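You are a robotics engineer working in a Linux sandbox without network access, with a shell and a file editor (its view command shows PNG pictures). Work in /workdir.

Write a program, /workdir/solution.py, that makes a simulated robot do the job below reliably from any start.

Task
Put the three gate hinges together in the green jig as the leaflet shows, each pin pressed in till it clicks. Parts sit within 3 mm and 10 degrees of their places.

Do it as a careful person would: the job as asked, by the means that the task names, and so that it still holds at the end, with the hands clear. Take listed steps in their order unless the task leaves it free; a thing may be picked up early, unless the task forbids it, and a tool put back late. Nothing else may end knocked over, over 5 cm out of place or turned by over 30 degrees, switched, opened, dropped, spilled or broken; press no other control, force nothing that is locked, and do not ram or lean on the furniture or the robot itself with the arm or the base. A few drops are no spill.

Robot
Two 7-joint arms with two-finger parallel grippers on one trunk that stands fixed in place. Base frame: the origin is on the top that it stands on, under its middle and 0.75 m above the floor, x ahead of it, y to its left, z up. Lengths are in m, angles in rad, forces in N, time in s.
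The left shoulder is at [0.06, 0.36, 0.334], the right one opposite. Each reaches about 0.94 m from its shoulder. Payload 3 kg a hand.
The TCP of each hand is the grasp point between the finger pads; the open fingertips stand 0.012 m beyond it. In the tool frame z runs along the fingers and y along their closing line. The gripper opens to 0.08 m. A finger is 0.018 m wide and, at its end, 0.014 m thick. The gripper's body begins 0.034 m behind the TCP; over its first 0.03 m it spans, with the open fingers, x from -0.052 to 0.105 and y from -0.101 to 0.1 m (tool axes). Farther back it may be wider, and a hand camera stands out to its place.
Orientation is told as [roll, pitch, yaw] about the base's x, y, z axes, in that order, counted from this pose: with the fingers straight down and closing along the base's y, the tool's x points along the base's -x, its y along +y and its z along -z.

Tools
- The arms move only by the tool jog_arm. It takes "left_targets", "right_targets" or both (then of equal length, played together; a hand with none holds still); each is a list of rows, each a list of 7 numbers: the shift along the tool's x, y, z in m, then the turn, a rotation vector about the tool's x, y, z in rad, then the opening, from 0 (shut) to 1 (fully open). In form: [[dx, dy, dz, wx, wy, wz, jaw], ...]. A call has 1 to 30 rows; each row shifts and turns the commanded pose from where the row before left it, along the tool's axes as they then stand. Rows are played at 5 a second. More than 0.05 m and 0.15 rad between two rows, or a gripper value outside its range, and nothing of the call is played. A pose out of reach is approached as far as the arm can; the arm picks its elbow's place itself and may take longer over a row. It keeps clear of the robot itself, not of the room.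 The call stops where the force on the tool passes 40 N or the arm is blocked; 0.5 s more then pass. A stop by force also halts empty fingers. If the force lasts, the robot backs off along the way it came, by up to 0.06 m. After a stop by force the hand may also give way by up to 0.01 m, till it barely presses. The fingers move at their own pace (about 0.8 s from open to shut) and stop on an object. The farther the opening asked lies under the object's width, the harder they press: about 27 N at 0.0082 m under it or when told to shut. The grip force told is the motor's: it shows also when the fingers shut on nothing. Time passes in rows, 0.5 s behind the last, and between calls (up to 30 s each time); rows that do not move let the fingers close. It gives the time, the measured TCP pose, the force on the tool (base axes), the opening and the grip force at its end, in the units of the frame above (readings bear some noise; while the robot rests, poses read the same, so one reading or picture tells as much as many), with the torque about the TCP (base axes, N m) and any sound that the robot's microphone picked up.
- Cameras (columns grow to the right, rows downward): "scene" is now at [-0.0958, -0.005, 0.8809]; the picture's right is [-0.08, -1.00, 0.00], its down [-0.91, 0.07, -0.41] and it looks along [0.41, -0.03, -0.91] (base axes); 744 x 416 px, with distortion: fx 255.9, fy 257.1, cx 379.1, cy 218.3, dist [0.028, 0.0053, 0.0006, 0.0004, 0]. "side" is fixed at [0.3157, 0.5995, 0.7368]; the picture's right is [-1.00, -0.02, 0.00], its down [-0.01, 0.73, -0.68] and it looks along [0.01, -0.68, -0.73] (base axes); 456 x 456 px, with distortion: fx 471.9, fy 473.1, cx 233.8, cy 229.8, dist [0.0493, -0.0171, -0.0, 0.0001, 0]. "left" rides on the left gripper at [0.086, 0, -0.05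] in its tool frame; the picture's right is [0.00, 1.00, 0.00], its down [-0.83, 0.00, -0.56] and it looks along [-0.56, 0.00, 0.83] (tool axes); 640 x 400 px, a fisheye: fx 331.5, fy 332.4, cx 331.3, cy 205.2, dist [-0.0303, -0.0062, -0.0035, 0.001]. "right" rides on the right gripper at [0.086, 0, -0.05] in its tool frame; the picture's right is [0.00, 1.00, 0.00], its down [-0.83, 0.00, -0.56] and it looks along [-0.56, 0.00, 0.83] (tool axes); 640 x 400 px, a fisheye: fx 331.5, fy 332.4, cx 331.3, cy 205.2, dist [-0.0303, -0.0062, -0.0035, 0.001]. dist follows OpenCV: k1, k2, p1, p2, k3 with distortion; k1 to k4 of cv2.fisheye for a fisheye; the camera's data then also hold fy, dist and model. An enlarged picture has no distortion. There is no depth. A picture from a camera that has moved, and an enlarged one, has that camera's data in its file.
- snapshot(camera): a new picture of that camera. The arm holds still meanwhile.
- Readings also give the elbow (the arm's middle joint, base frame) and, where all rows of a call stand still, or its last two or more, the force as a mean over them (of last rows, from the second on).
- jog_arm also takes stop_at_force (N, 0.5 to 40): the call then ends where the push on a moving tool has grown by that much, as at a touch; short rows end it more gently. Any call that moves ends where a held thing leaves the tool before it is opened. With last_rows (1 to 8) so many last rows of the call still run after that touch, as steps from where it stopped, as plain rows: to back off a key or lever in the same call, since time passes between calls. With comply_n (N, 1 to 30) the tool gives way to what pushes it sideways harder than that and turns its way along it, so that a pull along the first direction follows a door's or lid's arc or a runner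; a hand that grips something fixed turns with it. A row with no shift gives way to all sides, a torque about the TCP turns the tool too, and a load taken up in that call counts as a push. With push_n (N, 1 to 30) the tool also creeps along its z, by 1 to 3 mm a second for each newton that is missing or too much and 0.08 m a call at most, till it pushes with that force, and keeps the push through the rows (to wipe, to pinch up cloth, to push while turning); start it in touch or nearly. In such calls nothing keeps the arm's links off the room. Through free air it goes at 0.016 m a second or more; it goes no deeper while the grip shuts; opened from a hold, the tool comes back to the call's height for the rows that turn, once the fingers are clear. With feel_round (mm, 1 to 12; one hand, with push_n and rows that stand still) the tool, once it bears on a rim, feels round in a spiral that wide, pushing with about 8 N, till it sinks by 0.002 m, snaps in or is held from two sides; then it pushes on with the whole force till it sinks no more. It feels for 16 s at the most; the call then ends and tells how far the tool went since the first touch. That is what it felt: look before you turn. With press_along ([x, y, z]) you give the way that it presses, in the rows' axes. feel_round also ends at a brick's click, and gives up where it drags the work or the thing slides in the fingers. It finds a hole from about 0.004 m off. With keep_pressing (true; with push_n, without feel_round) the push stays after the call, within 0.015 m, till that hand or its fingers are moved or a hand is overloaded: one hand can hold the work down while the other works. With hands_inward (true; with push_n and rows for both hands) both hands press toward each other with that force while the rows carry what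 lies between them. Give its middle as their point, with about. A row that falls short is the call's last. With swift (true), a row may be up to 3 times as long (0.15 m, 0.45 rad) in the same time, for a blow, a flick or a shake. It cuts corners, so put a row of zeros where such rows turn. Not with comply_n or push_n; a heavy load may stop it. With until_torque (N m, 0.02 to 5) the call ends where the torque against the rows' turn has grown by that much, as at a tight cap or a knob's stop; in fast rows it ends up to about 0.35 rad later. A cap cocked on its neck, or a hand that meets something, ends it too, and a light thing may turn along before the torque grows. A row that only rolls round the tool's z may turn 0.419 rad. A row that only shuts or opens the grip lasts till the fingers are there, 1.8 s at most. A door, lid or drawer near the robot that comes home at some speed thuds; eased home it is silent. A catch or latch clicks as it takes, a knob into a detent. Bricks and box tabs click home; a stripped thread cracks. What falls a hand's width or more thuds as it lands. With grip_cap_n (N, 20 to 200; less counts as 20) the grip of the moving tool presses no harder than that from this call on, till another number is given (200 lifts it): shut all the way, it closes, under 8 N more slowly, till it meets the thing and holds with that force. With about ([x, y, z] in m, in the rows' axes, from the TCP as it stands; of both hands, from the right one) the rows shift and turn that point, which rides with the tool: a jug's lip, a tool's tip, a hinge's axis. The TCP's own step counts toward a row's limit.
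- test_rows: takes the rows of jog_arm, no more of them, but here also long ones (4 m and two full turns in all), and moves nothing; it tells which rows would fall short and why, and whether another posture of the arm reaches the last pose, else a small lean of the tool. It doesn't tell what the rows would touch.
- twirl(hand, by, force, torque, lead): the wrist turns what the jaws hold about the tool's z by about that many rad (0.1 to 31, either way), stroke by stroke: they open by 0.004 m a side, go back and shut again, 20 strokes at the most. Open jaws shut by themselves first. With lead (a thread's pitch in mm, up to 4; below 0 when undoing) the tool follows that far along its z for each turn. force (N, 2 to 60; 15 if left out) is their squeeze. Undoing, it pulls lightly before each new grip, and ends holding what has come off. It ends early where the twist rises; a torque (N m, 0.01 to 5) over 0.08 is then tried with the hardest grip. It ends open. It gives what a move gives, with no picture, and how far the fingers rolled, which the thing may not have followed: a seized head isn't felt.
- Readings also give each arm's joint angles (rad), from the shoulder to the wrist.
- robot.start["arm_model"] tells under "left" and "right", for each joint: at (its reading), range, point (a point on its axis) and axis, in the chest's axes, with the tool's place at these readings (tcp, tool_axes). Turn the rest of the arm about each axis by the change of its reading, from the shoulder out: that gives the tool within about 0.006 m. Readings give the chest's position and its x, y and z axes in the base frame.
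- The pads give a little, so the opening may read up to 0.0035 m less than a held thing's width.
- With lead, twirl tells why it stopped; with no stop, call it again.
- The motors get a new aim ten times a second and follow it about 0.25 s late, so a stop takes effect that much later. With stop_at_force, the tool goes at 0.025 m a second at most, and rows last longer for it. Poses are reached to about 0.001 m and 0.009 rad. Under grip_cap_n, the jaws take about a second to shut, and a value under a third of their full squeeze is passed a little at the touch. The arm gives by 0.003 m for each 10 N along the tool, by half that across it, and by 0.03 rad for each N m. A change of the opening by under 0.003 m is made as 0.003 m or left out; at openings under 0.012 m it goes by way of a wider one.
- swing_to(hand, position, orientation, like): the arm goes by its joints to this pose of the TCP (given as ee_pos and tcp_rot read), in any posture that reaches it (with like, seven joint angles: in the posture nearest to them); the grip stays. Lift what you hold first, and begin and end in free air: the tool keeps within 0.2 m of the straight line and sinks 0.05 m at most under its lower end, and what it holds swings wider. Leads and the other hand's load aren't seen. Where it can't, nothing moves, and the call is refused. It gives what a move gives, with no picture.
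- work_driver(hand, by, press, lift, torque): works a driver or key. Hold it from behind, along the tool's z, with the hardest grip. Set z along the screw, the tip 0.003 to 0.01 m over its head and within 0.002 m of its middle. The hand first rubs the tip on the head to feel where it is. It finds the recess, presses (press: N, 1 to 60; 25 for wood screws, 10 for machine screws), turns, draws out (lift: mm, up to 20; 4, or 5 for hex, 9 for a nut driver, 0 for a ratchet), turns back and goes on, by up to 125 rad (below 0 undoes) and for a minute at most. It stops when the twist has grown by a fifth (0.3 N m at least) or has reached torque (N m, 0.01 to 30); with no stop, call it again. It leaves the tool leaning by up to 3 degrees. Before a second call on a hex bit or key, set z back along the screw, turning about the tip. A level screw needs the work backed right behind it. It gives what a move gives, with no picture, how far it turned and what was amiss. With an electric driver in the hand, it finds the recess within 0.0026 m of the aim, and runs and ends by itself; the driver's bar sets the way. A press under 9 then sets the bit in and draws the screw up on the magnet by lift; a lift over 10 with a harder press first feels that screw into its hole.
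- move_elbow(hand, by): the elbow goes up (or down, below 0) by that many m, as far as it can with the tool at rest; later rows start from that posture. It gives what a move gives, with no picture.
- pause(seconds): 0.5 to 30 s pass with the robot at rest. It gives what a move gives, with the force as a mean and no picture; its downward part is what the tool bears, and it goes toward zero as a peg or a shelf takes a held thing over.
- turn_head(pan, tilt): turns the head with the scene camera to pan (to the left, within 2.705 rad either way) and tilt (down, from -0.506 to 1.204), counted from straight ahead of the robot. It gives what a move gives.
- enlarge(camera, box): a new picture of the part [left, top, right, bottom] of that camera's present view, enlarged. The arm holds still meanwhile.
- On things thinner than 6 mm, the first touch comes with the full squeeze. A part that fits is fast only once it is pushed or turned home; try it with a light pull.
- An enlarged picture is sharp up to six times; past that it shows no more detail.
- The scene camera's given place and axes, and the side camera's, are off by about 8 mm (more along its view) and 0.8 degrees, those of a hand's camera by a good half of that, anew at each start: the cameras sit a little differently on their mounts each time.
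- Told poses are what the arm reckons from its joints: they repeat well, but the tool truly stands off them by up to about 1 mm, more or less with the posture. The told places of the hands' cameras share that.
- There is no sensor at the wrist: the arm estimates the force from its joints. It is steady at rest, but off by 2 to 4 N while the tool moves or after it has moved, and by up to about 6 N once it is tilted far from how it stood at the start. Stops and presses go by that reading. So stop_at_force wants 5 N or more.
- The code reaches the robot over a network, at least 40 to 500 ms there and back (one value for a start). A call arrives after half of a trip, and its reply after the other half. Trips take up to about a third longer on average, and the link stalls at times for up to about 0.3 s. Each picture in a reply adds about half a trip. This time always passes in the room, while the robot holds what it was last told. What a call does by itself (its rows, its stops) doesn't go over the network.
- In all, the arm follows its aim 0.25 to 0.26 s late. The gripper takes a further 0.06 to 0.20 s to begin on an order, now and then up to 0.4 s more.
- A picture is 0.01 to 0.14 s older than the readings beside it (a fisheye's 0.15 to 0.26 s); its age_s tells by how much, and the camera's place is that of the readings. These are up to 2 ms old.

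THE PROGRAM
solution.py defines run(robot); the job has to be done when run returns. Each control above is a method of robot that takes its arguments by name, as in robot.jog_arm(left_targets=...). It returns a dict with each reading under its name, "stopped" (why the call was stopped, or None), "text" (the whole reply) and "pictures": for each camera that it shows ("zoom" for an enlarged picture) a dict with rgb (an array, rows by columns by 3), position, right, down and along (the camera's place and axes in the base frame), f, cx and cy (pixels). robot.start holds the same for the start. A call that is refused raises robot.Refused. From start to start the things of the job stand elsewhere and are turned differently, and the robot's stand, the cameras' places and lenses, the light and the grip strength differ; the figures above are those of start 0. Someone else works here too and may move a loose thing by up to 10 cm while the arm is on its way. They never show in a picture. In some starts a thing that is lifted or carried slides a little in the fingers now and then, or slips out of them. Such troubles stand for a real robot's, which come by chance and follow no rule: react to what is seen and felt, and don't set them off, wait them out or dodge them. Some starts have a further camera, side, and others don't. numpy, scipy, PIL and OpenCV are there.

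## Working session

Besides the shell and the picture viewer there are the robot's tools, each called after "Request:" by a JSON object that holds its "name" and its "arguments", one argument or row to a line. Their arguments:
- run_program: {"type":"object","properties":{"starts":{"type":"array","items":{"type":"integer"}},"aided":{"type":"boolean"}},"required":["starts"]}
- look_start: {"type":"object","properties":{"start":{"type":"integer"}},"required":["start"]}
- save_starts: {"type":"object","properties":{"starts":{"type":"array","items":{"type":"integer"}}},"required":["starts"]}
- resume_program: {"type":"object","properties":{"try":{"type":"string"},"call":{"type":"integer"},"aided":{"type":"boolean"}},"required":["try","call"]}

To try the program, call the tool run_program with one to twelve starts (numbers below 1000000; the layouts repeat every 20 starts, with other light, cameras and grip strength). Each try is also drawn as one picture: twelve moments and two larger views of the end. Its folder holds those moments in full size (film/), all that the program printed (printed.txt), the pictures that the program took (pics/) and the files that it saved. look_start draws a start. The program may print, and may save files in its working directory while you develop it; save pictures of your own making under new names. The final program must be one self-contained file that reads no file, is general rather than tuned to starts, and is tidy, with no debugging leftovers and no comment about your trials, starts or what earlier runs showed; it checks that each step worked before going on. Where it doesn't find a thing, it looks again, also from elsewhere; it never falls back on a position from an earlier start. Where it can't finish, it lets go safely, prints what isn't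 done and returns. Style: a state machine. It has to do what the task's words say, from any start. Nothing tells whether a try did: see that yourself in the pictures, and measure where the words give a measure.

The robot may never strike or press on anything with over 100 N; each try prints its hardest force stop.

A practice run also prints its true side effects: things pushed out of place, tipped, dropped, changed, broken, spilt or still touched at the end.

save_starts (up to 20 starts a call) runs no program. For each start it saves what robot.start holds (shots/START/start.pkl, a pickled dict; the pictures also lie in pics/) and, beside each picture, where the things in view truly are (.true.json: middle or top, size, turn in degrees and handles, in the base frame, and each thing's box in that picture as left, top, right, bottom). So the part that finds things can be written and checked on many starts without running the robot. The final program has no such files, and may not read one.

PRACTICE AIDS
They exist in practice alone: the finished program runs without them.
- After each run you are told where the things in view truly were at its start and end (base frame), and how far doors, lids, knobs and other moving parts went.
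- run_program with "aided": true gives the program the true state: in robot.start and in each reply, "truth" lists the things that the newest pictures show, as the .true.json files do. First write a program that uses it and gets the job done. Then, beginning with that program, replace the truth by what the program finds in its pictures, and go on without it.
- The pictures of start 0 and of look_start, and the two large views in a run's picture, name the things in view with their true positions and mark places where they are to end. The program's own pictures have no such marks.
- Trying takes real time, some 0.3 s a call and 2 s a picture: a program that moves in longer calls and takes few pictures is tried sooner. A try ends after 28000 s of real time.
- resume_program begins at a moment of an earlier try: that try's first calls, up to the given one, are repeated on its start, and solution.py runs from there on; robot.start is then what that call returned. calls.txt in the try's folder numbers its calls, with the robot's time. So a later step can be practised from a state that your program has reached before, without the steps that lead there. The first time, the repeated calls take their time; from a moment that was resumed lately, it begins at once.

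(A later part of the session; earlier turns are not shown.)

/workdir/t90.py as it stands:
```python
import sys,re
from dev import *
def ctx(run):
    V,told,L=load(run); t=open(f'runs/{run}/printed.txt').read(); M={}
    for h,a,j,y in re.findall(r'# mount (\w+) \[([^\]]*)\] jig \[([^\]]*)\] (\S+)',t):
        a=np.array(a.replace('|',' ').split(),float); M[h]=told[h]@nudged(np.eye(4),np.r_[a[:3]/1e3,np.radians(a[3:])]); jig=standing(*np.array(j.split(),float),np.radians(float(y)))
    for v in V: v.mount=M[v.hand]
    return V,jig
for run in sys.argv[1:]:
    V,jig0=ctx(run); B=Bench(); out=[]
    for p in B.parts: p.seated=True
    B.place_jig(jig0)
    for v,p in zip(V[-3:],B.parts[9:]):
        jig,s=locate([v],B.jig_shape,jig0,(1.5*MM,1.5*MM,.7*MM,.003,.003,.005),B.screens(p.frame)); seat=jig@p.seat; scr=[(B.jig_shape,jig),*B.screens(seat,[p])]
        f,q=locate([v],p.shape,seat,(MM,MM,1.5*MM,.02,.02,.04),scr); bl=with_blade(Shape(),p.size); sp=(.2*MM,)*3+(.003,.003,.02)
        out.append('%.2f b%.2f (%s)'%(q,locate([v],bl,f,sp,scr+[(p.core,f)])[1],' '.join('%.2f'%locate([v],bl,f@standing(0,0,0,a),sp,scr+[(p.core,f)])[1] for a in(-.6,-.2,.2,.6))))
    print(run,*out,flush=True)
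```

```bash
cd /workdir && cat src/k_job.py
```

```text
# ---------------------------------------------------------------- the job

LIFT, LOOK_GAP, FINGER_PLAY = 0.05, 0.022, 0.014
MOST_TRIES = 20
FOOT_ROOM = 0.15


class State(Enum):
    SURVEY = auto()
    CALIBRATE = auto()
    FIND_PARTS = auto()
    NEXT_PART = auto()
    SEARCH = auto()
    SLIDE_BOARD = auto()
    APPROACH = auto()
    GRASP = auto()
    CARRY = auto()
    INSERT = auto()
    RELEASE = auto()
    CHECK = auto()
    TAMP = auto()
    SET_DOWN = auto()
    LET_GO = auto()
    BACK_OFF = auto()
    INSPECT = auto()
    PARK = auto()
    DONE = auto()


class Job:
    """The state machine. Each state is the method of its name, which gives the next state."""

    def __init__(self, robot):
        self.rig, self.bench = Rig(robot), Bench()
        self.eyes, self.pilot = Eyes(self.rig), Pilot(self.rig, self.bench)
        self.scout = Scout(self.pilot, self.eyes)
        self.surveys, self.inspections, self.insertions, self.put_off, self.slid = 0, 0, 0, [0, 0, 0], False
        self.part = self.hand = self.grip = self.held = self.taken_from = self.goal = None

    def run(self):
        state = State.SURVEY
        while state is not State.DONE:
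            try:
                state = getattr(self, state.name.lower())()
            except Trouble as trouble:
                print(f"{state.name.lower()}: {trouble}")
                state = self.way_out(state, trouble)
        undone = [part.name for part in self.bench.parts if not part.seated]
        print("Not in place: " + ", ".join(undone) if undone else "All three hinges are together.")

    def way_out(self, state, trouble):
        """The state that follows a step which went wrong."""
        if state is State.PARK:
            return State.DONE
        if self.part is None:
            return State.SURVEY if self.surveys < 3 else State.PARK
        if state is State.FIND_PARTS:
            self.bench.surveyed = True
        if isinstance(trouble, Slipped) and self.held is not None:
            if not self.part.at_home(self.taken_from):
                self.blame_grip()
            self.part.lose(self.rig.tool(self.hand) @ self.held)
            self.forget_load()
        if self.held is not None:
            return State.LET_GO if state is State.SET_DOWN else State.SET_DOWN
        if state is State.SEARCH:
            self.part.tries += MOST_TRIES // 3
        return State.NEXT_PART if state in (State.SEARCH, State.BACK_OFF) else State.BACK_OFF

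    # ------------------------------------------------------------ getting to know the bench

    def survey(self):
        self.surveys += 1
        self.scout.survey((0.21, 0.08, 0.32)[self.surveys - 1])
        return State.CALIBRATE

    def calibrate(self):
        for hand in HANDS[::-1]:
            self.pilot.travel(OTHER[hand], REST_POSTURES[0])
            self.scout.calibrate(hand)
        self.scout.find_leaflet()
        return State.FIND_PARTS

    def find_parts(self):
        self.scout.find_parts()
        return State.NEXT_PART

    def next_part(self):
        """Any part that is lost, else the first in the leaflet's order that is not in place yet."""
        bench = self.bench
        if not bench.surveyed:
            return State.FIND_PARTS
        given_up = {part.size for part in bench.parts if part.tries >= MOST_TRIES and not part.seated}
        parts = [part for part in bench.parts if not part.seated and part.size not in given_up]
        parts.sort(key=lambda each: self.put_off[each.size])
        if not parts:
            return State.INSPECT if self.inspections < 3 else State.PARK
        part = max((part for part in parts if part.frame is None), key=lambda each: each.reach, default=parts[0])
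        self.part, self.insertions, part.tries = part, 0, part.tries + 1
        if part.frame is None:
            return State.SEARCH
        if not part.reach and apart(part.frame, bench.jig @ part.seat) < 4 * MM and lean_of(part.frame) < 0.3:
            return State.TAMP
        cramped = part.kind == "washer" and not self.slid and bench.room_for_washers() < FOOT_ROOM
        return State.SLIDE_BOARD if cramped else State.APPROACH

    def search(self):
        self.bench.note(self.part, self.scout.search(self.part))
        return State.NEXT_PART

    def slide_board(self):
        """Push the pin board a little away from the arm's foot, so that a hand gets at the washers."""
        bench, rig, gap = self.bench, self.rig, 0.011
        board = bench.board_frame(PIN_BOARD)
        self.slid, away = True, board[:3, 1]
        length = gap + min(0.035, FOOT_ROOM + 0.02 - bench.room_for_washers())
        place = apply(board, (0, -PIN_BLOCK_HALF[1] - gap - FINGER_WIDTH / 2, BOARD_TOP + FINGERTIP + 5 * MM))
        tools = [tool_down(place, yaw_of(board) + side * np.pi / 2, pitch)
                 for side in (-1, 1) for pitch in (0, -0.17, 0.17)]
        self.take_up_either(tools, LIFT, [], FULL_OPENING)
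        if not self.lower([(0.03, 0.01), (0, 0.005)], (8,), 2.5 * MM):
            raise Trouble("the fingers do not get behind the pin block")
        rig.jog(self.hand, shifted(self.goal, length * away), strides=0.002, stop_at_force=15)
        tool = rig.tool(self.hand)
        bench.shift_board(PIN_BOARD, max(0, difference(self.goal, tool)[:3] @ away - gap) * away)
        rig.jog(self.hand, shifted(tool, -0.006 * away), shifted(tool, LIFT * UP - 0.006 * away))
        return State.NEXT_PART

    def take_up_either(self, tools, lift, without, opening):
        """Bring the handier of the empty hands to lift above one of the tool poses, which becomes the goal."""
        choices = [stance for hand in HANDS for stance in self.pilot.stances(hand, tools, lift, without, opening)]
        stance = self.pilot.take_up(sorted(choices, key=lambda stance: stance.cost))
        self.hand, self.goal = stance.hand, stance.tool
        self.rig.set_opening(self.hand, opening)

    # ------------------------------------------------------------ picking up

    def handiest(self, grips):
        """Choose the hand and grip that best serve both where the part is and where it goes; gives the stances."""
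        bench, part, least, choices = self.bench, self.part, np.inf, []
        for grip, hand in product(sorted(grips, key=lambda each: each.cost), HANDS):
            mistrust = part.mistrust(hand, grip)
            cost = grip.cost + 2 * mistrust
            if mistrust > 0.95 or cost + 0.6 > least:
                continue
            opening = grip.width + FINGER_PLAY if part.stored() else None
            here = self.pilot.stances(hand, [part.frame @ tool for tool in grip.tools], LIFT, [part], opening)
            if not here or cost + here[0].cost + 0.3 > least:
                continue
            if grip.rests:
                there = self.pilot.stances(hand, [rest @ grip.tools[0] for rest in grip.rests], LIFT, [part], None)
            else:
                there = self.pilot.stances(hand, [bench.jig @ part.seat @ tool for tool in grip.tools], part.depth + LOOK_GAP,
                                           [part, *bench.stack(part.size)], grip.width + FINGER_PLAY)
            if there and cost + here[0].cost + there[0].cost < least:
                least, choices, self.hand, self.grip = cost + here[0].cost + there[0].cost, here, hand, grip
        return choices

    def choose_grip(self):
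        part = self.part
        for grips in [part.grips()] if part.stored() else loose_grips(self.pilot, part):
            choices = self.handiest(grips)
            if choices:
                return choices
        # The parts of the other hinges may be in the way: those go first.
        self.put_off[part.size] += 1
        part.tries, part.bad_grips = part.tries + MOST_TRIES // 5, []
        if part.tries < MOST_TRIES:
            part.lose(part.frame)
        raise Trouble(f"no grip on the {part.name} is in reach")

    def blame_grip(self):
        self.part.bad_grips.append((self.hand, self.grip.tools[0]))

    def see_lying(self, spread):
        """Take a close look at the part where it should be; notes its place and gives its frame as seen."""
        bench, part = self.bench, self.part
        view = self.eyes.close(self.hand, part.corners(part.frame), 0.004 + 2 * spread)
        screens = bench.screens(part.frame, [part])
        if part.stored():
            tilt = 0.004 if part.reach else 0.015
            spreads, pivot = (spread, spread, 0.7 * MM, tilt, tilt, 15 * spread * (part.reach > 0)), None
            shapes = {other: other.shape if other.reach else other.core
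                      for other in bench.parts if other.kind == part.kind and other.stored()}
        else:
            tilt = 0.004 if np.abs(difference(part.plainest(part.frame), part.levelled(part.frame))).max() < 0.03 else 0.03
            spreads, pivot = (1.5 * spread, 1.5 * spread, 0.7 * MM, tilt, tilt, 15 * spread), part.pivot(part.frame)
            shapes = {part: part.looks(part.frame)}
        fits = {other: locate([view], shape, part.frame, spreads, screens, pivot) for other, shape in shapes.items()}
        best = max(fits, key=lambda other: fits[other][1])
        frame, share = fits[best]
        if share < SEEN:
            # Where a part has left its board untouched, others may have been moved with it.
            bench.surveyed = not part.stored()
            part.false_leads.append(part.frame)
            part.lose(part.frame)
            self.blame_grip()
            raise Trouble(f"the {part.name} is not where it was")
        if best is not part:
            part.frame, part.home, best.frame, best.home = best.frame, best.home, part.frame, part.home
            raise Trouble(f"the {best.name} was taken for the {part.name}")
        if not part.stored() and right_way_round([view], part, frame, frame) is not frame:
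            part.frame = part.upright(part.flipped(frame))
            raise Trouble(f"the {part.name} lies the other way round")
        part.frame = part.upright(frame)
        return frame

    def approach(self):
        part = self.part
        choices = self.choose_grip()
        self.rig.set_opening(self.hand, self.grip.width + (FINGER_PLAY if part.stored() else LOOSE_PLAY))
        try:
            hold = inverse(part.frame) @ self.pilot.take_up(choices).tool
        except Trouble:
            self.blame_grip()
            raise
        planned = part.frame @ hold
        self.see_lying(0.002)
        self.goal = part.frame @ hold
        # The fingers have been fitted closely between a loose part and its neighbours.
        return State.GRASP if part.stored() or apart(planned, self.goal) < 2 * MM else State.NEXT_PART

    def height_left(self):
        return self.rig.tool(self.hand)[2, 3] - self.goal[2, 3]

    def lower(self, stages, forces, enough):
        """Go down to the goal through (height, stride) stages till a touch. Tells whether it got low enough."""
        for force in forces:
            ahead = [(height, stride) for height, stride in stages if height < self.height_left() - MM] or stages[-1:]
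            self.rig.jog(self.hand, *[shifted(self.goal, height * UP) for height, _ in ahead],
                         strides=[stride for _, stride in ahead], stop_at_force=force)
            if self.height_left() < enough:
                return True
        return False

    def rise(self, height):
        """Go straight up, till the hand is that high above the goal."""
        self.rig.jog(self.hand, shifted(self.rig.tool(self.hand), (height - self.height_left()) * UP), strides=0.015)

    def grasp(self):
        rig, part, hand = self.rig, self.part, self.hand
        # Round a part that lies low the fingers creep on to what it lies on, for the deepest hold.
        creep = 2 * MM if self.grip.rests or part.kind == "washer" else 0.0
        stages = [(0, 0.01)] if part.stored() else [(0.03, 0.01), (5 * MM, 2 * MM), (-creep, MM)]
        if not self.lower([(0.04, 0.01), *stages], (8, 12), 2.5 * MM):
            self.blame_grip()
            raise Trouble(f"the fingers do not get round the {part.name}")
        if not part.stored() and rig.reading["stopped"]:
            self.rise(self.height_left() + 0.5 * MM)
        frame = part.frame if self.grip.rests else self.see_lying(0.001)
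        self.held, self.taken_from, part.frame = inverse(rig.tool(hand)) @ frame, part.frame, None
        rig.set_opening(hand, 0.0)
        if rig.opening(hand) > self.grip.width + 5 * MM:
            raise Slipped(f"something wider than the {part.name} is between the fingers")
        part.needs_pressing = part.kind == "pin"
        rig.jog(hand, shifted(rig.tool(hand), LIFT * UP))
        self.see_held(2.5 if self.grip.rests else 1.0)
        return State.SET_DOWN if self.grip.rests else State.CARRY

    def see_held(self, doubt=1.0):
        """Check that the part is in the hand, and note how it sits there: it may have slid down."""
        part, hand = self.part, self.hand
        if self.rig.opening(hand) < max(0.4 * MM, self.grip.width - 4 * MM):
            raise Slipped(f"the {part.name} is not in the hand")
        spreads = doubt * np.array([1.2 * MM, MM, 1.5 * MM, 0.015, 0.05, 0.06 * (part.reach > 0 or doubt > 1)])
        sags = np.arange(5) * 4 * MM
        for _ in range(3):
            view = self.eyes.close(hand, part.corners(self.rig.tool(hand) @ self.held))
            before = view.tool @ self.held
            fits = [locate([view], part.shape, shifted(before, -sag * UP), spreads, pivot=view.tool) for sag in sags]
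            frame, share = fits[np.argmax([share for _, share in fits] - 6 * sags)]
            self.held = inverse(view.tool) @ frame
            if np.abs(part.corners(frame) - part.corners(before)).max() < 2 * MM:
                break
        self.pilot.load[hand] = part.balls(self.held)
        if share < 0.3:
            raise Trouble(f"the {part.name} does not sit in the hand as it should")

    def forget_load(self):
        self.held, self.pilot.load[self.hand] = None, np.zeros((0, 4))

    # ------------------------------------------------------------ putting in

    def bring_over(self, frames, lift, without, opening=None):
        """Carry the part to lift above one of the frames; gives that frame."""
        tools = [frame @ inverse(self.held) for frame in frames]
        try:
            return self.pilot.take_up(self.pilot.stances(self.hand, tools, lift, without, opening)).tool @ self.held
        except Trouble as trouble:
            if not isinstance(trouble, Slipped):
                self.blame_grip()
            raise

    def see_socket(self, part):
        """A close view of the part's place in the jig, and the jig's frame in it; None if the jig is not there."""
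        bench, y = self.bench, SOCKETS[part.size, 1]
        seat = bench.jig @ part.seat
        points = [apply(seat, rectangle(-0.022, 0.022, -0.022, 0.022, part.depth)),
                  apply(bench.jig, rectangle(-0.035, 0.04, y - 0.022, y + 0.022, 0.015))]
        if self.held is None:
            points += [part.corners(shifted(seat, lift * UP)) for lift in (0, part.hang_heights()[-1])]
        view = self.eyes.close(self.hand, np.concatenate(points), 0.002)
        screens = bench.screens(seat) + ([] if self.held is None else [(part.shape, view.tool @ self.held)])
        jig, share = locate([view], bench.jig_shape, bench.jig, (1.5 * MM, 1.5 * MM, 0.7 * MM, 0.003, 0.003, 0.005), screens)
        if share < SEEN:
            return view, None
        if apart(jig, bench.jig) > 2 * MM:
            bench.place_jig(standing(*jig[:2, 3], 0, yaw_of(jig)))
        return view, jig

    def see_seat(self):
        """Where the part's seat is, by a close look past the held part; None if the jig is not there."""
        bench, part = self.bench, self.part
        view, jig = self.see_socket(part)
        if jig is None:
            return None
        seat, stack = jig @ part.seat, bench.stack(part.size)
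        if stack:
            base = stack[min(1, len(stack) - 1)]
            screens = [(part.shape, view.tool @ self.held), (bench.jig_shape, jig)]
            screens += [(other.shape, jig @ other.seat) for other in stack if other is not base]
            spreads = (0.6 * MM, 0.6 * MM, (1.5 if base.kind == "pin" else 0.4) * MM, 0.01, 0.01, 0.02 * (base.reach > 0))
            frame, share = locate([view], base.shape, jig @ base.seat, spreads, screens)
            if share > SEEN:
                seat[:2, 3] = apply(frame, base.height * UP)[:2]
        return seat

    def carry(self):
        bench, part = self.bench, self.part
        self.insertions += 1
        if self.insertions > 4:
            raise Trouble(f"the {part.name} does not go in")
        seat = bench.jig @ part.seat
        spins = [0] if part.reach else np.arange(18) * np.pi / 9
        spin = inverse(seat) @ self.bring_over([seat @ standing(0, 0, 0, yaw) for yaw in spins],
                                               part.depth + LOOK_GAP, bench.stack(part.size), self.grip.width + 0.01)
        self.see_held()
        seat = self.see_seat()
        if seat is None:
            self.scout.find_jig_again()
            return State.CARRY
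        self.goal = seat @ spin @ inverse(self.held)
        return State.INSERT

    def insert(self):
        part, rig = self.part, self.rig
        rig.clicked = False
        rig.jog(self.hand, *[shifted(self.goal, (part.depth + gap) * UP) for gap in (0.015, 0.006)])
        stages = [(part.depth + 2 * MM, 4 * MM), (part.depth - 4 * MM, 2 * MM), (part.stand_off + 3 * MM, 5 * MM),
                  (part.stand_off if part.kind == "washer" else -MM, 1.5 * MM)]
        # A washer is safe to let go once it is over the pin.
        enough = part.depth - 3 * MM if part.kind == "washer" else part.stand_off + 2.5 * MM
        if not self.lower(stages, (10, 14, 18), enough) and not rig.clicked:
            # A part that has slid in the fingers is deeper in than the hand's place tells.
            seat = self.goal @ self.held
            self.see_held()
            self.goal = seat @ inverse(self.held)
            if self.height_left() > enough:
                self.rise(part.depth + LOOK_GAP)
                return State.CARRY
        self.press_home((16, 22, 28))
        return State.RELEASE

    def press_home(self, forces):
        """Press a pin down, harder each time, till it clicks."""
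        for force in forces:
            if self.part.needs_pressing and not self.rig.clicked:
                self.rig.push_down(self.hand, force)
        self.part.needs_pressing &= not self.rig.clicked

    def release(self):
        part = self.part
        self.rig.set_opening(self.hand, self.grip.width + 0.01)
        self.forget_load()
        part.frame = self.bench.jig @ part.seat
        self.rise(part.depth + LOOK_GAP)
        return State.TAMP if part.needs_pressing else State.CHECK

    def tamp(self):
        """Push a pin home with the tips of the shut fingers, or a washer with the tips astride its pin."""
        part, bench, jig = self.part, self.bench, self.bench.jig
        top = apply(jig @ part.seat, (part.height + FINGERTIP) * UP)
        opening = 0.0 if part.kind == "pin" else 2 * PIN_RADIUS[part.size] + 4 * MM
        self.take_up_either([tool_down(top, yaw) for yaw in np.arange(24) * np.pi / 12],
                            part.depth + LOOK_GAP, [*bench.stack(part.size), part], opening)
        _, seen = self.see_socket(part)
        if seen is None or apart(seen, jig) > 5 * MM:
            return State.CHECK
        self.goal, self.rig.clicked = seen @ inverse(jig) @ self.goal, False
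        self.lower([(part.depth + 0.004, 0.006), (0, 0.003)], (10, 14), part.stand_off + 2.5 * MM)
        self.press_home((22, 30))
        went_in = self.height_left() < 1.5 * MM
        self.rise(part.depth + LOOK_GAP)
        self.rig.set_opening(self.hand, 0.04)
        if part.needs_pressing and went_in:
            print(f"The {part.name} went in without a click.")
            # The ends of a pin look alike, but only one of them clicks in: one that has fallen is turned over.
            if part.lost_at is not None:
                bench.note(part, part.flipped(bench.jig @ part.seat))
                return State.NEXT_PART
            part.needs_pressing = False
        return State.CHECK

    def see_in_jig(self, part):
        """Look how the part sits in the jig, and note it."""
        bench = self.bench
        view, jig = self.see_socket(part)
        if jig is None:
            self.hand = self.scout.find_jig_again()
            view, jig = self.see_socket(part)
        if jig is None:
            raise Trouble("the jig is not in sight")
        seat, spreads = jig @ part.seat, (MM, MM, 1.5 * MM, 0.02, 0.02, 0.04 * (part.reach > 0))
        screens = [(bench.jig_shape, jig), *bench.screens(seat, [part])]
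        fits = [locate([view], part.shape, shifted(seat, lift * UP), spreads, screens) for lift in part.hang_heights()]
        fits = [(frame, share - 3 * abs(frame[2, 3] - seat[2, 3])) for frame, share in fits
                if share > part.convincing and frame[2, 3] > seat[2, 3] - 2 * MM]
        if fits:
            bench.note(part, bench.jig @ inverse(jig) @ max(fits, key=lambda fit: fit[1])[0])
        else:
            part.lose(seat)
        if not part.seated:
            print(f"The {part.name} does not sit as it should.")

    def check(self):
        self.see_in_jig(self.part)
        return State.NEXT_PART

    def inspect(self):
        """Look at each hinge once more, now that all are done."""
        bench = self.bench
        self.inspections += 1
        tops = [bench.stack(size)[-1] for size in range(3) if bench.stack(size)]
        self.hand = self.scout.hover(HANDS, bench.jig[:3, 3], 0.36)
        for part in tops:
            self.see_in_jig(part)
        return State.PARK if all(part.seated for part in tops) else State.NEXT_PART

    # ------------------------------------------------------------ getting out of trouble

    def set_down(self):
        """Bring the held part over a spare place if its grip does not suit its seat, else to where it was."""
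        rig, hand, rests = self.rig, self.hand, self.grip.rests
        rig.jog(hand, shifted(rig.tool(hand), 0.03 * UP))
        frame = self.bring_over(rests or [self.taken_from], LIFT, [] if rests else self.bench.stack(self.part.size))
        self.see_held(2.0)
        rig.jog(hand, shifted(frame @ inverse(self.held), LIFT * UP), stop_at_force=12)
        return State.LET_GO

    def let_go(self):
        """Lower the held part till it rests; where it then is has to be seen anew."""
        part, held, tool = self.part, self.held, self.rig.tool(self.hand)
        self.goal = shifted(tool, -part.points(tool @ held)[:, 2].min() * UP)
        self.forget_load()
        try:
            self.lower([(0.03, 0.008), (0.005, 0.003), (-3 * MM, 1.5 * MM)], (8, 11, 14), 2.5 * MM)
        finally:
            part.lose(self.rig.tool(self.hand) @ held)
        return State.BACK_OFF

    def back_off(self):
        """Open the hand and lift it clear."""
        if self.hand:
            self.rig.set_opening(self.hand, max(self.rig.aim[self.hand], self.rig.opening(self.hand) + 0.01, 0.03))
            tool = self.rig.tool(self.hand)
            self.rig.jog(self.hand, shifted(tool, np.clip(0.15 - tool[2, 3], 0, 0.06) * UP), strides=0.02)
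        return State.NEXT_PART

    def park(self):
        for hand in sorted(HANDS, key=lambda each: each != self.hand):
            self.pilot.travel(hand, REST_POSTURES[0])
        return State.DONE


def run(robot):
    Job(robot).run()
```

```bash
cd /workdir && cat src/g_things.py
```

```text
# ---------------------------------------------------------------- the things of the job

SIZES = ("small", "medium", "large")
BARREL_RADIUS = np.array([10.5, 12.0, 13.5]) * MM
BARREL_HEIGHT = np.array([42.0, 49.0, 56.0]) * MM
BLADE_REACH = np.array([52.5, 61.0, 69.5]) * MM
BLADE_THICKNESS = 4 * MM
PIN_RADIUS = np.array([6.0, 7.0, 8.0]) * MM
PIN_LENGTH, PIN_DEPTH, WASHER_HEIGHT = 52 * MM, 22 * MM, 5 * MM
PLATE_TOP, SOCKET_TOP, BOARD_TOP, PIN_BLOCK_TOP, POST_TOP = 12 * MM, 28 * MM, 11 * MM, 27 * MM, 20 * MM
LEVELS = [0, BOARD_TOP, POST_TOP, PIN_BLOCK_TOP]
JIG_HALF, PIN_BLOCK_HALF = np.array([0.065, 0.13]), np.array([0.09, 0.022])
SOCKETS = np.array([(-0.015, y) for y in (0.085, 0.0, -0.085)])
FINGER_WIDTH, FINGERTIP, PALM = 18 * MM, 12 * MM, 34 * MM
LEAFLET_FACE, LEAFLET_SLAB = pose(axes=turn((0, np.radians(30), 0))), np.array([(0, -0.21, 0), (0.045, 0.21, 0.306)])

# A board holds two rows of parts. Its slabs are told from the middle of the second row, with y away from the first.
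Board = namedtuple("Board", "kinds slabs")
LEAF_BOARD = Board(("lower leaf", "upper leaf"), [((-0.11, -0.2, 0), (0.11, 0.02, BOARD_TOP))])
PIN_BOARD = Board(("washer", "pin"), [((-0.1, -0.125, 0), (0.1, 0.045, BOARD_TOP)),
                                      ((*-PIN_BLOCK_HALF, 0), (*PIN_BLOCK_HALF, PIN_BLOCK_TOP))])

# A way to hold a part, in its frame: the width between the fingers, poses of the tool that serve alike, the line
# along which the pads may bear and, if the grip does not suit the seat, frames to set the part down in.
Grip = namedtuple("Grip", "cost width tools line rests", defaults=[None])


def rectangle(x0, x1, y0, y1, z):
    return np.array([(x0, y0, z), (x1, y0, z), (x1, y1, z), (x0, y1, z)])


def gripper_shape(opening):
    shape = Shape()
    shape.slab((-0.022, -0.104, -0.1), (0.022, 0.104, -0.035))
    for side in (-1, 1):
        for inner, outer, back, front in ((0.0005, 0.015, -0.011, 0.0125), (0.009, 0.028, -0.04, -0.008)):
            low, high = sorted(side * (opening / 2 + np.array([inner, outer])))
            shape.slab((-0.0105, low, back), (0.0105, high, front))
    return shape


def jig_shape():
    """The jig, with x along its slots."""
    shape = Shape()
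    x, y = JIG_HALF - 1.25 * MM
    shape.frame(rectangle(-x, x, -y, y, PLATE_TOP), 24)
    shape.slab((-x, -y, 0), (x, y, PLATE_TOP))
    for centre, radius in zip(SOCKETS, BARREL_RADIUS):
        for wider, z in ((5.6, SOCKET_TOP), (2.0, SOCKET_TOP), (0.46, SOCKET_TOP - 1.5 * MM), (5.6, PLATE_TOP)):
            shape.ring(radius + wider * MM, z, centre, gap=0.45, count=40)
        shape.rod(radius + 5.6 * MM, PLATE_TOP, SOCKET_TOP, centre, bore=radius + 2 * MM)
        near, far = centre[0] + 35.9 * MM, centre[0] + 50.05 * MM
        for side in (-1, 1):
            low, high = sorted(centre[1] + side * np.array([4.54, 8.07]) * MM)
            for z in (PLATE_TOP, 23 * MM):
                shape.frame(rectangle(near, far, low, high, z), 4)
            shape.slab((near, low - 2 * MM * (side > 0), 0), (far, high + 2 * MM * (side < 0), 20 * MM))
            shape.slab((near, low, 0), (far, high, 23 * MM))
    return shape


def solid(*slabs):
    shape = Shape()
    for low, high in slabs:
        shape.slab(low, high)
    return shape


def leaflet_shape():
    """The leaflet on its stand, with x away from the reader: the sheet and its three darkest drawings."""
    shape = Shape()
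    for corners, count in (([(210, 3), (-210, 3), (-210, 305), (210, 305)], 16),
                           ([(-107, 13), (-160, 13), (-160, 118), (-107, 118)], 9),
                           ([(195, 203), (163, 217), (104, 184), (135, 170)], 6),
                           ([(92, 68), (5, 24), (-47, 44), (5, 24)], 6)):
        shape.frame(apply(LEAFLET_FACE, np.insert(corners, 0, 0, axis=1) * MM), count)
    return shape


def barrel_shape(size, upper, notch=0.0, side_on=False):
    shape, radius, height = Shape(side_on), BARREL_RADIUS[size], BARREL_HEIGHT[size]
    shape.ring(radius, 0.5 * MM, gap=notch)
    if upper:
        shape.rod(radius, 0.5 * MM, height - 0.9 * MM, bore=PIN_RADIUS[size] + MM)
        shape.rod(radius, PIN_LENGTH - PIN_DEPTH, height - 0.9 * MM, outlined=False)
        shape.ring(radius, height - 0.9 * MM, gap=notch)
        shape.ball(0.61 * radius, height + 2.5 * MM + 0.515 * radius)
    else:
        shape.rod(radius, 0.5 * MM, height - 0.5 * MM, bore=PIN_RADIUS[size] + MM)
        shape.ring(radius - 0.1 * MM, height - 0.3 * MM, gap=notch)
        shape.ring(PIN_RADIUS[size] + MM, height, count=36)
        shape.ring(PIN_RADIUS[size] + 0.2 * MM, height - 0.8 * MM, count=24)
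    return shape


def with_blade(shape, size):
    """The shape with a leaf's blade added, along x."""
    start, end, low, high = BARREL_RADIUS[size], BLADE_REACH[size] - 0.2 * MM, 0.3 * MM, BARREL_HEIGHT[size] - 0.35 * MM
    for y in (-1.95 * MM, 1.95 * MM):
        shape.line((start, y, low), (end, y, low), 16)
        shape.line((start, y, high), (end, y, high), 20)
        shape.line((end, y, low), (end, y, high), shape.side_count)
    for z in (low, high):
        shape.line((end, -2 * MM, z), (end, 2 * MM, z), 4)
    shape.slab((start - MM, -1.95 * MM, 0), (end, 1.95 * MM, high))
    return shape


def with_screw_holes(shape, size):
    for y, level in product((-2 * MM, 2 * MM), (0.25, 0.75)):
        shape.hole((BARREL_RADIUS[size] + 0.65 * BARREL_HEIGHT[size], y, level * BARREL_HEIGHT[size]), 2.75 * MM)
    return shape


def pin_shape(size, in_block=False, side_on=False):
    shape, radius = Shape(side_on), PIN_RADIUS[size]
    foot = PIN_BLOCK_TOP - BOARD_TOP if in_block else MM
    shape.rod(radius, foot, PIN_LENGTH - MM)
    shape.ring(radius + 1.5 * MM * in_block, foot)
    shape.ring(radius, PIN_LENGTH - MM)
    if not side_on:
        shape.ring(radius - MM, PIN_LENGTH)
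    return shape


def washer_shape(size):
    shape, radius, bore = Shape(), BARREL_RADIUS[size], PIN_RADIUS[size] + 0.3 * MM
    shape.rod(radius, 0, WASHER_HEIGHT - 0.4 * MM, bore=bore + 0.6 * MM, outlined=False)
    shape.ring(radius, 0.35 * MM)
    shape.ring(radius, WASHER_HEIGHT - 0.4 * MM)
    shape.ring(bore + 0.6 * MM, WASHER_HEIGHT, count=36)
    shape.ring(bore, WASHER_HEIGHT - 0.6 * MM, count=24)
    return shape


class Part:
    """A loose part: what it is, where it belongs in the jig and where it was last seen.

    Its frame has z along its axis, from its foot. core is its shape as stored, less a blade. It enters its seat
    depth above it, and goes down without force till stand_off above it."""

    def __init__(self, kind, size):
        self.kind, self.size, self.name = kind, size, f"{SIZES[size]} {kind}"
        self.frame, self.home, self.lost_at, self.seated = None, None, None, False
        self.needs_pressing, self.tries, self.bad_grips, self.false_leads = kind == "pin", 0, [], []
        self.radius, self.height, self.reach, self.stand_off = BARREL_RADIUS[size], BARREL_HEIGHT[size], 0.0, 0.0
        self.store_level, shoulder = BOARD_TOP, PLATE_TOP + BARREL_HEIGHT[size]
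        if kind == "pin":
            self.shape, self.core = pin_shape(size), pin_shape(size, in_block=True)
            self.side_shape = pin_shape(size, side_on=True)
            self.radius, self.height, self.grip_level = PIN_RADIUS[size], PIN_LENGTH, PIN_LENGTH - 6 * MM
            level, self.depth, self.stand_off = shoulder - PIN_DEPTH, PIN_DEPTH, 5 * MM
        elif kind == "washer":
            self.shape = self.core = self.side_shape = washer_shape(size)
            self.height, self.grip_level, self.store_level = WASHER_HEIGHT, WASHER_HEIGHT / 2, POST_TOP
            level, self.depth, self.stand_off = shoulder, PIN_LENGTH - PIN_DEPTH, 3 * MM
        else:
            upper = kind == "upper leaf"
            self.shape, self.core = with_blade(barrel_shape(size, upper, 0.2), size), barrel_shape(size, upper)
            self.side_shape = with_screw_holes(with_blade(barrel_shape(size, upper, 0.2, side_on=True), size), size)
            self.reach, self.grip_level = BLADE_REACH[size], self.height - (5 if upper else 8) * MM
            self.height += upper * (2.5 * MM + 1.125 * self.radius)
            level = shoulder + WASHER_HEIGHT if upper else PLATE_TOP
            self.depth = PIN_LENGTH - PIN_DEPTH - WASHER_HEIGHT if upper else SOCKET_TOP - PLATE_TOP
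        self.length = BARREL_HEIGHT[size] if self.reach else self.height
        self.seat = standing(*SOCKETS[size], level, np.pi * (kind == "upper leaf"))
        self.middle = np.array([max(0, self.reach - self.radius), 0, self.height]) / 2
        # A round part shares edges with the part below its seat, so more of it has to be seen there.
        self.convincing = 0.42 if self.reach else 0.52

    def hang_heights(self):
        """How far above its seat the part may have got stuck."""
        return np.arange(0, self.depth if self.kind == "washer" else 13 * MM, 4 * MM)

    def at_home(self, frame):
        """Whether that is where the part was laid out."""
        known = frame is not None and self.home is not None
        return known and apart(frame, self.home) < 5 * MM and abs(frame[2, 3] - self.store_level) < 2.5 * MM and lean_of(frame) < 0.1

    def stored(self):
        return self.at_home(self.frame)

    def lose(self, frame):
        self.frame, self.lost_at, self.seated = None, frame, False

    def upright(self, frame):
        """The frame set upright, if it nearly is."""
        if lean_of(frame) > 0.06:
            return frame
        return standing(*apply(frame, self.grip_level * UP) - self.grip_level * UP, yaw_of(frame))

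    def flipped(self, frame):
        """The frame with the barrel's ends exchanged."""
        return frame @ pose(self.length * UP, turn((np.pi, 0, 0)))

    def plainest(self, frame):
        """Of the frames that are the same to a round part, the one with y level and, for a washer, z upward."""
        if self.reach:
            return frame
        frame = self.flipped(frame) if self.kind == "washer" and frame[2, 2] < 0 else frame
        return frame @ standing(0, 0, 0, np.arctan2(frame[2, 1], frame[2, 0]))

    def levelled(self, frame):
        """The nearest frame in which the part rests on a level surface."""
        axes, (x, y, z) = self.plainest(frame)[:3, :3], apply(frame, self.middle)
        up = max(axes[:, 2], -axes[:, 2], *[axes @ stable[2] for stable in self.stable_axes(True)], key=lambda way: way[2])
        flat = self.resting(turn(unit(np.cross(up, UP)) * np.arccos(min(up[2], 1))) @ axes, (x, y, 0))
        height = z - apply(flat, self.middle)[2]
        level = min(LEVELS, key=lambda each: abs(each - height))
        return shifted(flat, (level if abs(level - height) < 6 * MM else height) * UP)

    def looks(self, frame):
        """The shape to look for from above."""
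        if self.kind == "pin" and self.at_home(frame):
            return self.core
        return self.shape if abs(frame[2, 2]) > 0.8 else self.side_shape

    def pivot(self, frame):
        return pose(apply(frame, self.middle))

    def points(self, frame):
        return apply(frame, self.shape.outline(apply(inverse(frame), (9, 0, 0)))[0])

    def resting(self, axes, place):
        """The frame, turned as told, in which the part touches the place's level, with its middle above the place."""
        frame = pose(-axes @ self.middle, axes)
        return shifted(frame, place - self.points(frame)[:, 2].min() * UP)

    def rests(self):
        """All the ways in which the part may have come to rest above the origin, in coarse steps."""
        angles = []
        for lean in np.linspace(0, 180, 11) if self.reach else np.linspace(0, 90, 7):
            rolls = np.linspace(-10, 350, int(1 + 17 * np.sin(np.radians(lean))) if self.reach else 1, endpoint=False)
            angles += product(range(0, 360, 10) if self.reach or lean else [0], [lean], rolls)
        levels = LEVELS[:2] if self.reach else LEVELS
        in_jig = list(self.seat[2, 3] + self.hang_heights())
        return [self.resting(axes, level * UP) for axes in Rotation.from_euler("ZXZ", angles, degrees=True).as_matrix()
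                for level in (levels + in_jig if axes[2, 2] > 0.99 else levels)]

    def stable_axes(self, lying):
        """The ways in which the part lies flat, or else stands as its seat needs it."""
        if not lying:
            return [np.eye(3), turn((np.pi, 0, 0))] if self.kind == "washer" else [np.eye(3)]
        if self.reach:
            slope = turn((0, np.arctan2(self.radius - BLADE_THICKNESS / 2, self.reach), 0))
            return [slope @ turn((side * np.pi / 2, 0, 0)) for side in (-1, 1)]
        return [turn((0, -np.pi / 2, 0))] if self.kind == "pin" else []

    def corners(self, frame):
        r = self.radius
        points = [*rectangle(-r, r, -r, r, 0), *rectangle(-r, r, -r, r, self.height)]
        return apply(frame, points + [(self.reach, 0, 0), (self.reach, 0, self.grip_level)])

    def boxes(self):
        r = self.radius
        boxes = [block(self.frame, (-r, -r, 0), (r, r, self.height))]
        if self.reach:
            boxes.append(block(self.frame, (0, -2 * MM, 0), (self.reach, 2 * MM, self.length)))
        return boxes

    def balls(self, in_hand):
        """Balls in the tool's frame that cover the part while it is held."""
        r = self.radius
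        levels = np.linspace(min(r, self.height) / 2, self.height - min(r, self.height) / 2, 3)
        middles = [(x, 0, z) for x in np.linspace(0, self.reach - r / 2, 4 if self.reach else 1) for z in levels]
        return np.c_[apply(in_hand, middles), np.full(len(middles), 1.1 * r)]

    def grip(self, cost, out, level, spins, lean, short=(0, 0, 0)):
        """A grip across the barrel or, at out from the axis, on the blade's faces. Angles are in degrees."""
        tools = [tool_down((out, 0, level), *np.radians((spin, lean))) @ pose(short) for spin in spins]
        return Grip(cost, BLADE_THICKNESS if out else 2 * self.radius, tools, [(out, 0, 0), (out, 0, self.length)])

    def grips(self):
        """The ways to hold the part from above, as its seat needs it."""
        level, round_about = self.grip_level, range(0, 360, 15)
        if self.kind == "pin":
            return [self.grip(abs(lean) / 25, 0, level, round_about, lean) for lean in (0, -10, 10, -20, 20)]
        if self.kind == "washer":
            return [self.grip(abs(lean) / 25 + 60 * aside, 0, level, round_about, lean, (aside, 0, -7.5 * MM))
                    for lean, aside in ((0, 0), (-8, 0), (8, 0), (-16, 0), (16, 0), (-16, 4 * MM), (-21, 5 * MM))]
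        grips = [self.grip(abs(by) / 300 + abs(lean) / 25 + 0.8 * (side == 0), 0, level, [side + by], lean)
                 for side, turns in ((180, (0, -15, 15, -30, 30)), (0, (0, -30, 30)))
                 for by in turns for lean in (0, -10, 10)]
        return grips + [self.grip(0.4 + 20 * out + abs(lean) / 25, out, level, [side], lean)
                        for out in (self.radius + 15 * MM, self.reach - 11 * MM) for side in (180, 0) for lean in (0, -10, 10)]

    def odd_grips(self):
        """The ways to hold the part from any side: across its barrel, by its blade's faces or by its ends."""
        def all_round(angles):
            return sorted({(side + sign * angle) % 360 for side, sign, angle in product((0, 180), (-1, 1), angles)})

        middle = self.length / 2
        levels = [middle] if self.kind == "washer" else [5 * MM, middle, *self.length - np.array([9, 5, 2, 0]) * MM]
        holds = [(0, spin) for spin in all_round((0, 15, 30, 45, 55, 60, 65) if self.reach else (0, 15, 30, 60, 90))]
        holds += [(self.reach / 2, spin) for spin in (0, 180) if self.reach]
        grips = [self.grip(10 * abs(level - middle), out, level, [spin], lean)
                 for (out, spin), level, lean in product(holds, levels, all_round((0, 15, 30, 40, 45, 50, 55, 60, 65, 75, 90)))]
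        line = np.array([(self.radius, 0, middle), (self.reach or -self.radius, 0, middle)])
        return grips + [Grip(0.0, self.length, [pose((out, 0, middle), about_z(spin) @ turn((side * np.pi / 2, 0, 0)))], line)
                        for out in ([self.radius + 10 * MM, self.reach - 10 * MM] if self.reach else [0])
                        for spin, side in product(np.radians(range(0, 360, 10)), (-1, 1))]

    def mistrust(self, hand, grip):
        """How much a grip is like those that have failed: 1 for each that is the same."""
        gaps = [difference(tool, grip.tools[0]) / ((0.015,) * 3 + (0.3,) * 3) for side, tool in self.bad_grips if side == hand]
        return sum(np.exp(-gap @ gap) for gap in gaps)


class Bench:
    """What is known of the things on the top."""

    def __init__(self):
        self.parts = [Part(kind, size) for kind in ("lower leaf", "pin", "washer", "upper leaf") for size in range(3)]
        self.jig_shape, self.jig, self.leaflet, self.surveyed = jig_shape(), None, None, False

    def stack(self, size):
        return [part for part in self.parts if part.size == size and part.seated]

    def place_jig(self, frame):
        self.jig = frame
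        for part in self.parts:
            if part.seated:
                part.frame = frame @ part.seat

    def note(self, part, frame):
        """Note where a part was seen, and whether that is its place in the jig."""
        gap = difference(self.jig @ part.seat, frame)
        turned = np.linalg.norm(gap[3:]) > 0.105 if part.reach else lean_of(frame) > 0.2
        in_place = np.linalg.norm(gap[:2]) < 2.5 * MM and abs(gap[2]) < 2 * MM and not turned
        part.frame, part.seated = frame, in_place and not part.needs_pressing

    def board_frame(self, board):
        """Where a board lies, by the places of its parts; None while one of them is not known."""
        homes = [[part.home for part in self.parts if part.kind == kind] for kind in board.kinds]
        if any(home is None for row in homes for home in row):
            return None
        first, second = np.mean(homes, 1)[:, :2, 3]
        return standing(*second, 0, np.arctan2(*(second - first) * (-1, 1)))

    def shift_board(self, board, by):
        for part in self.parts:
            if part.kind in board.kinds and part.home is not None:
                if part.stored():
                    part.frame = shifted(part.frame, by)
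                part.home = shifted(part.home, by)

    def room_for_washers(self):
        """How near the washers on the pin board are to the foot of an arm."""
        washers = [part.frame for part in self.parts if part.kind == "washer" and part.stored()]
        if self.board_frame(PIN_BOARD) is None or not washers:
            return np.inf
        return min(apart(frame, pose(foot)) for frame in washers for foot in ARM_FOOT.values())

    def boards(self):
        frames = [(board, self.board_frame(board)) for board in (LEAF_BOARD, PIN_BOARD)]
        return [(board, frame) for board, frame in frames if frame is not None]

    def boxes(self, without=()):
        """The obstacles for the arms; where the things are not known yet, the room that they may take."""
        known = [part for part in self.parts if part.frame is not None]
        side = max([0.58] + [0.115 - part.frame[1, 3] for part in known])
        boxes = [block(pose(), (-1, -2, 0), (1, -side, 2)), block(pose(), (0.63, -1, 0), (1, 1, 2))]
        if self.leaflet is None:
            boxes.append(block(pose(), (0.1, -1, 0), (1, 1, 0.28)))
        else:
            boxes.append(block(self.leaflet @ LEAFLET_FACE, *LEAFLET_SLAB + np.outer((-5, 5), (MM, MM, 0))))
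        if not self.surveyed:
            boxes.append(block(pose(), (0.1, -1, 0), (1, 1, 0.09)))
        boxes += [block(frame, *slab) for board, frame in self.boards() for slab in board.slabs]
        if self.jig is not None:
            boxes.append(block(self.jig, (*-JIG_HALF, 0), (*JIG_HALF, PLATE_TOP)))
            boxes += [block(self.jig, (x - 0.018, y - 0.018, 0), (x + 0.05, y + 0.018, SOCKET_TOP - 3 * MM)) for x, y in SOCKETS]
        return boxes + [box for part in known if part not in without for box in part.boxes()]

    def screens(self, near, without=()):
        """The shapes that may hide something at the place near."""
        return [(part.shape, part.frame) for part in self.parts if part.frame is not None and part not in without
                and np.linalg.norm(part.frame[:2, 3] - near[:2, 3]) < 0.12]

    def solids(self, near, without=()):
        """The screens, with the jig, the leaflet, the boards and the washers' posts."""
        solids = [(self.jig_shape, self.jig), (solid(LEAFLET_SLAB), self.leaflet @ LEAFLET_FACE), *self.screens(near, without)]
        for part in self.parts:
            if part.kind == "washer" and part.home is not None:
                solids.append((Shape(), part.home))
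                solids[-1][0].rod(part.radius - 2 * MM, -POST_TOP, 0)
                solids[-1][0].rod(PIN_RADIUS[part.size] - MM, 0, WASHER_HEIGHT)
        return solids + [(solid(*board.slabs), frame) for board, frame in self.boards()]

    def spans(self):
        return [part.points(part.frame) for part in self.parts if part.frame is not None]

    def overlap(self, part, frame):
        """The share of the part that would be inside other things, were it at that frame."""
        corners = part.corners(pose())
        points = np.random.default_rng(0).uniform(corners.min(0), corners.max(0), (3000, 3))
        points = np.r_[apply(frame, points[part.shape.holds(points)]), part.points(frame)[::2]]
        sunk = points[:, 2] < -MM
        for shape, place in self.solids(frame, [part]):
            sunk |= shape.holds(apply(inverse(place), points), -MM)
        return sunk.mean()

    def bears(self, part, frame):
        """Whether there is something under the part at that frame, or it may be stuck on the way to its seat."""
        return apart(frame, self.jig @ part.seat) < 4 * MM or self.overlap(part, shifted(frame, -7 * MM * UP)) > 0

    def can_rest(self, part, frame):
        return part.at_home(frame) or self.overlap(part, frame) < 0.08 and self.bears(part, frame)
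```

```bash
cd /workdir && R=$(cd runs; grep -l 'All three' 026*/printed.txt | cut -d/ -f1); time python3 t90.py $R
```

```text
Traceback (most recent call last):
  File "/workdir/t90.py", line 10, in <module>
    V,jig0=ctx(run); B=Bench(); out=[]
           ~~~^^^^^
  File "/workdir/t90.py", line 4, in ctx
    V,told,L=load(run); t=open(f'runs/{run}/printed.txt').read(); M={}
             ~~~~^^^^^
  File "/workdir/dev.py", line 8, in load
    L=pickle.load(open(f'/workdir/runs/{run}/log.pkl','rb'))
                  ~~~~^^^^^^^^^^^^^^^^^^^^^^^^^^^^^^^^^^^^^
FileNotFoundError: [Errno 2] No such file or directory: '/workdir/runs/026_start115/log.pkl'

real	0m0.351s
user	0m0.512s
sys	0m0.044s
```

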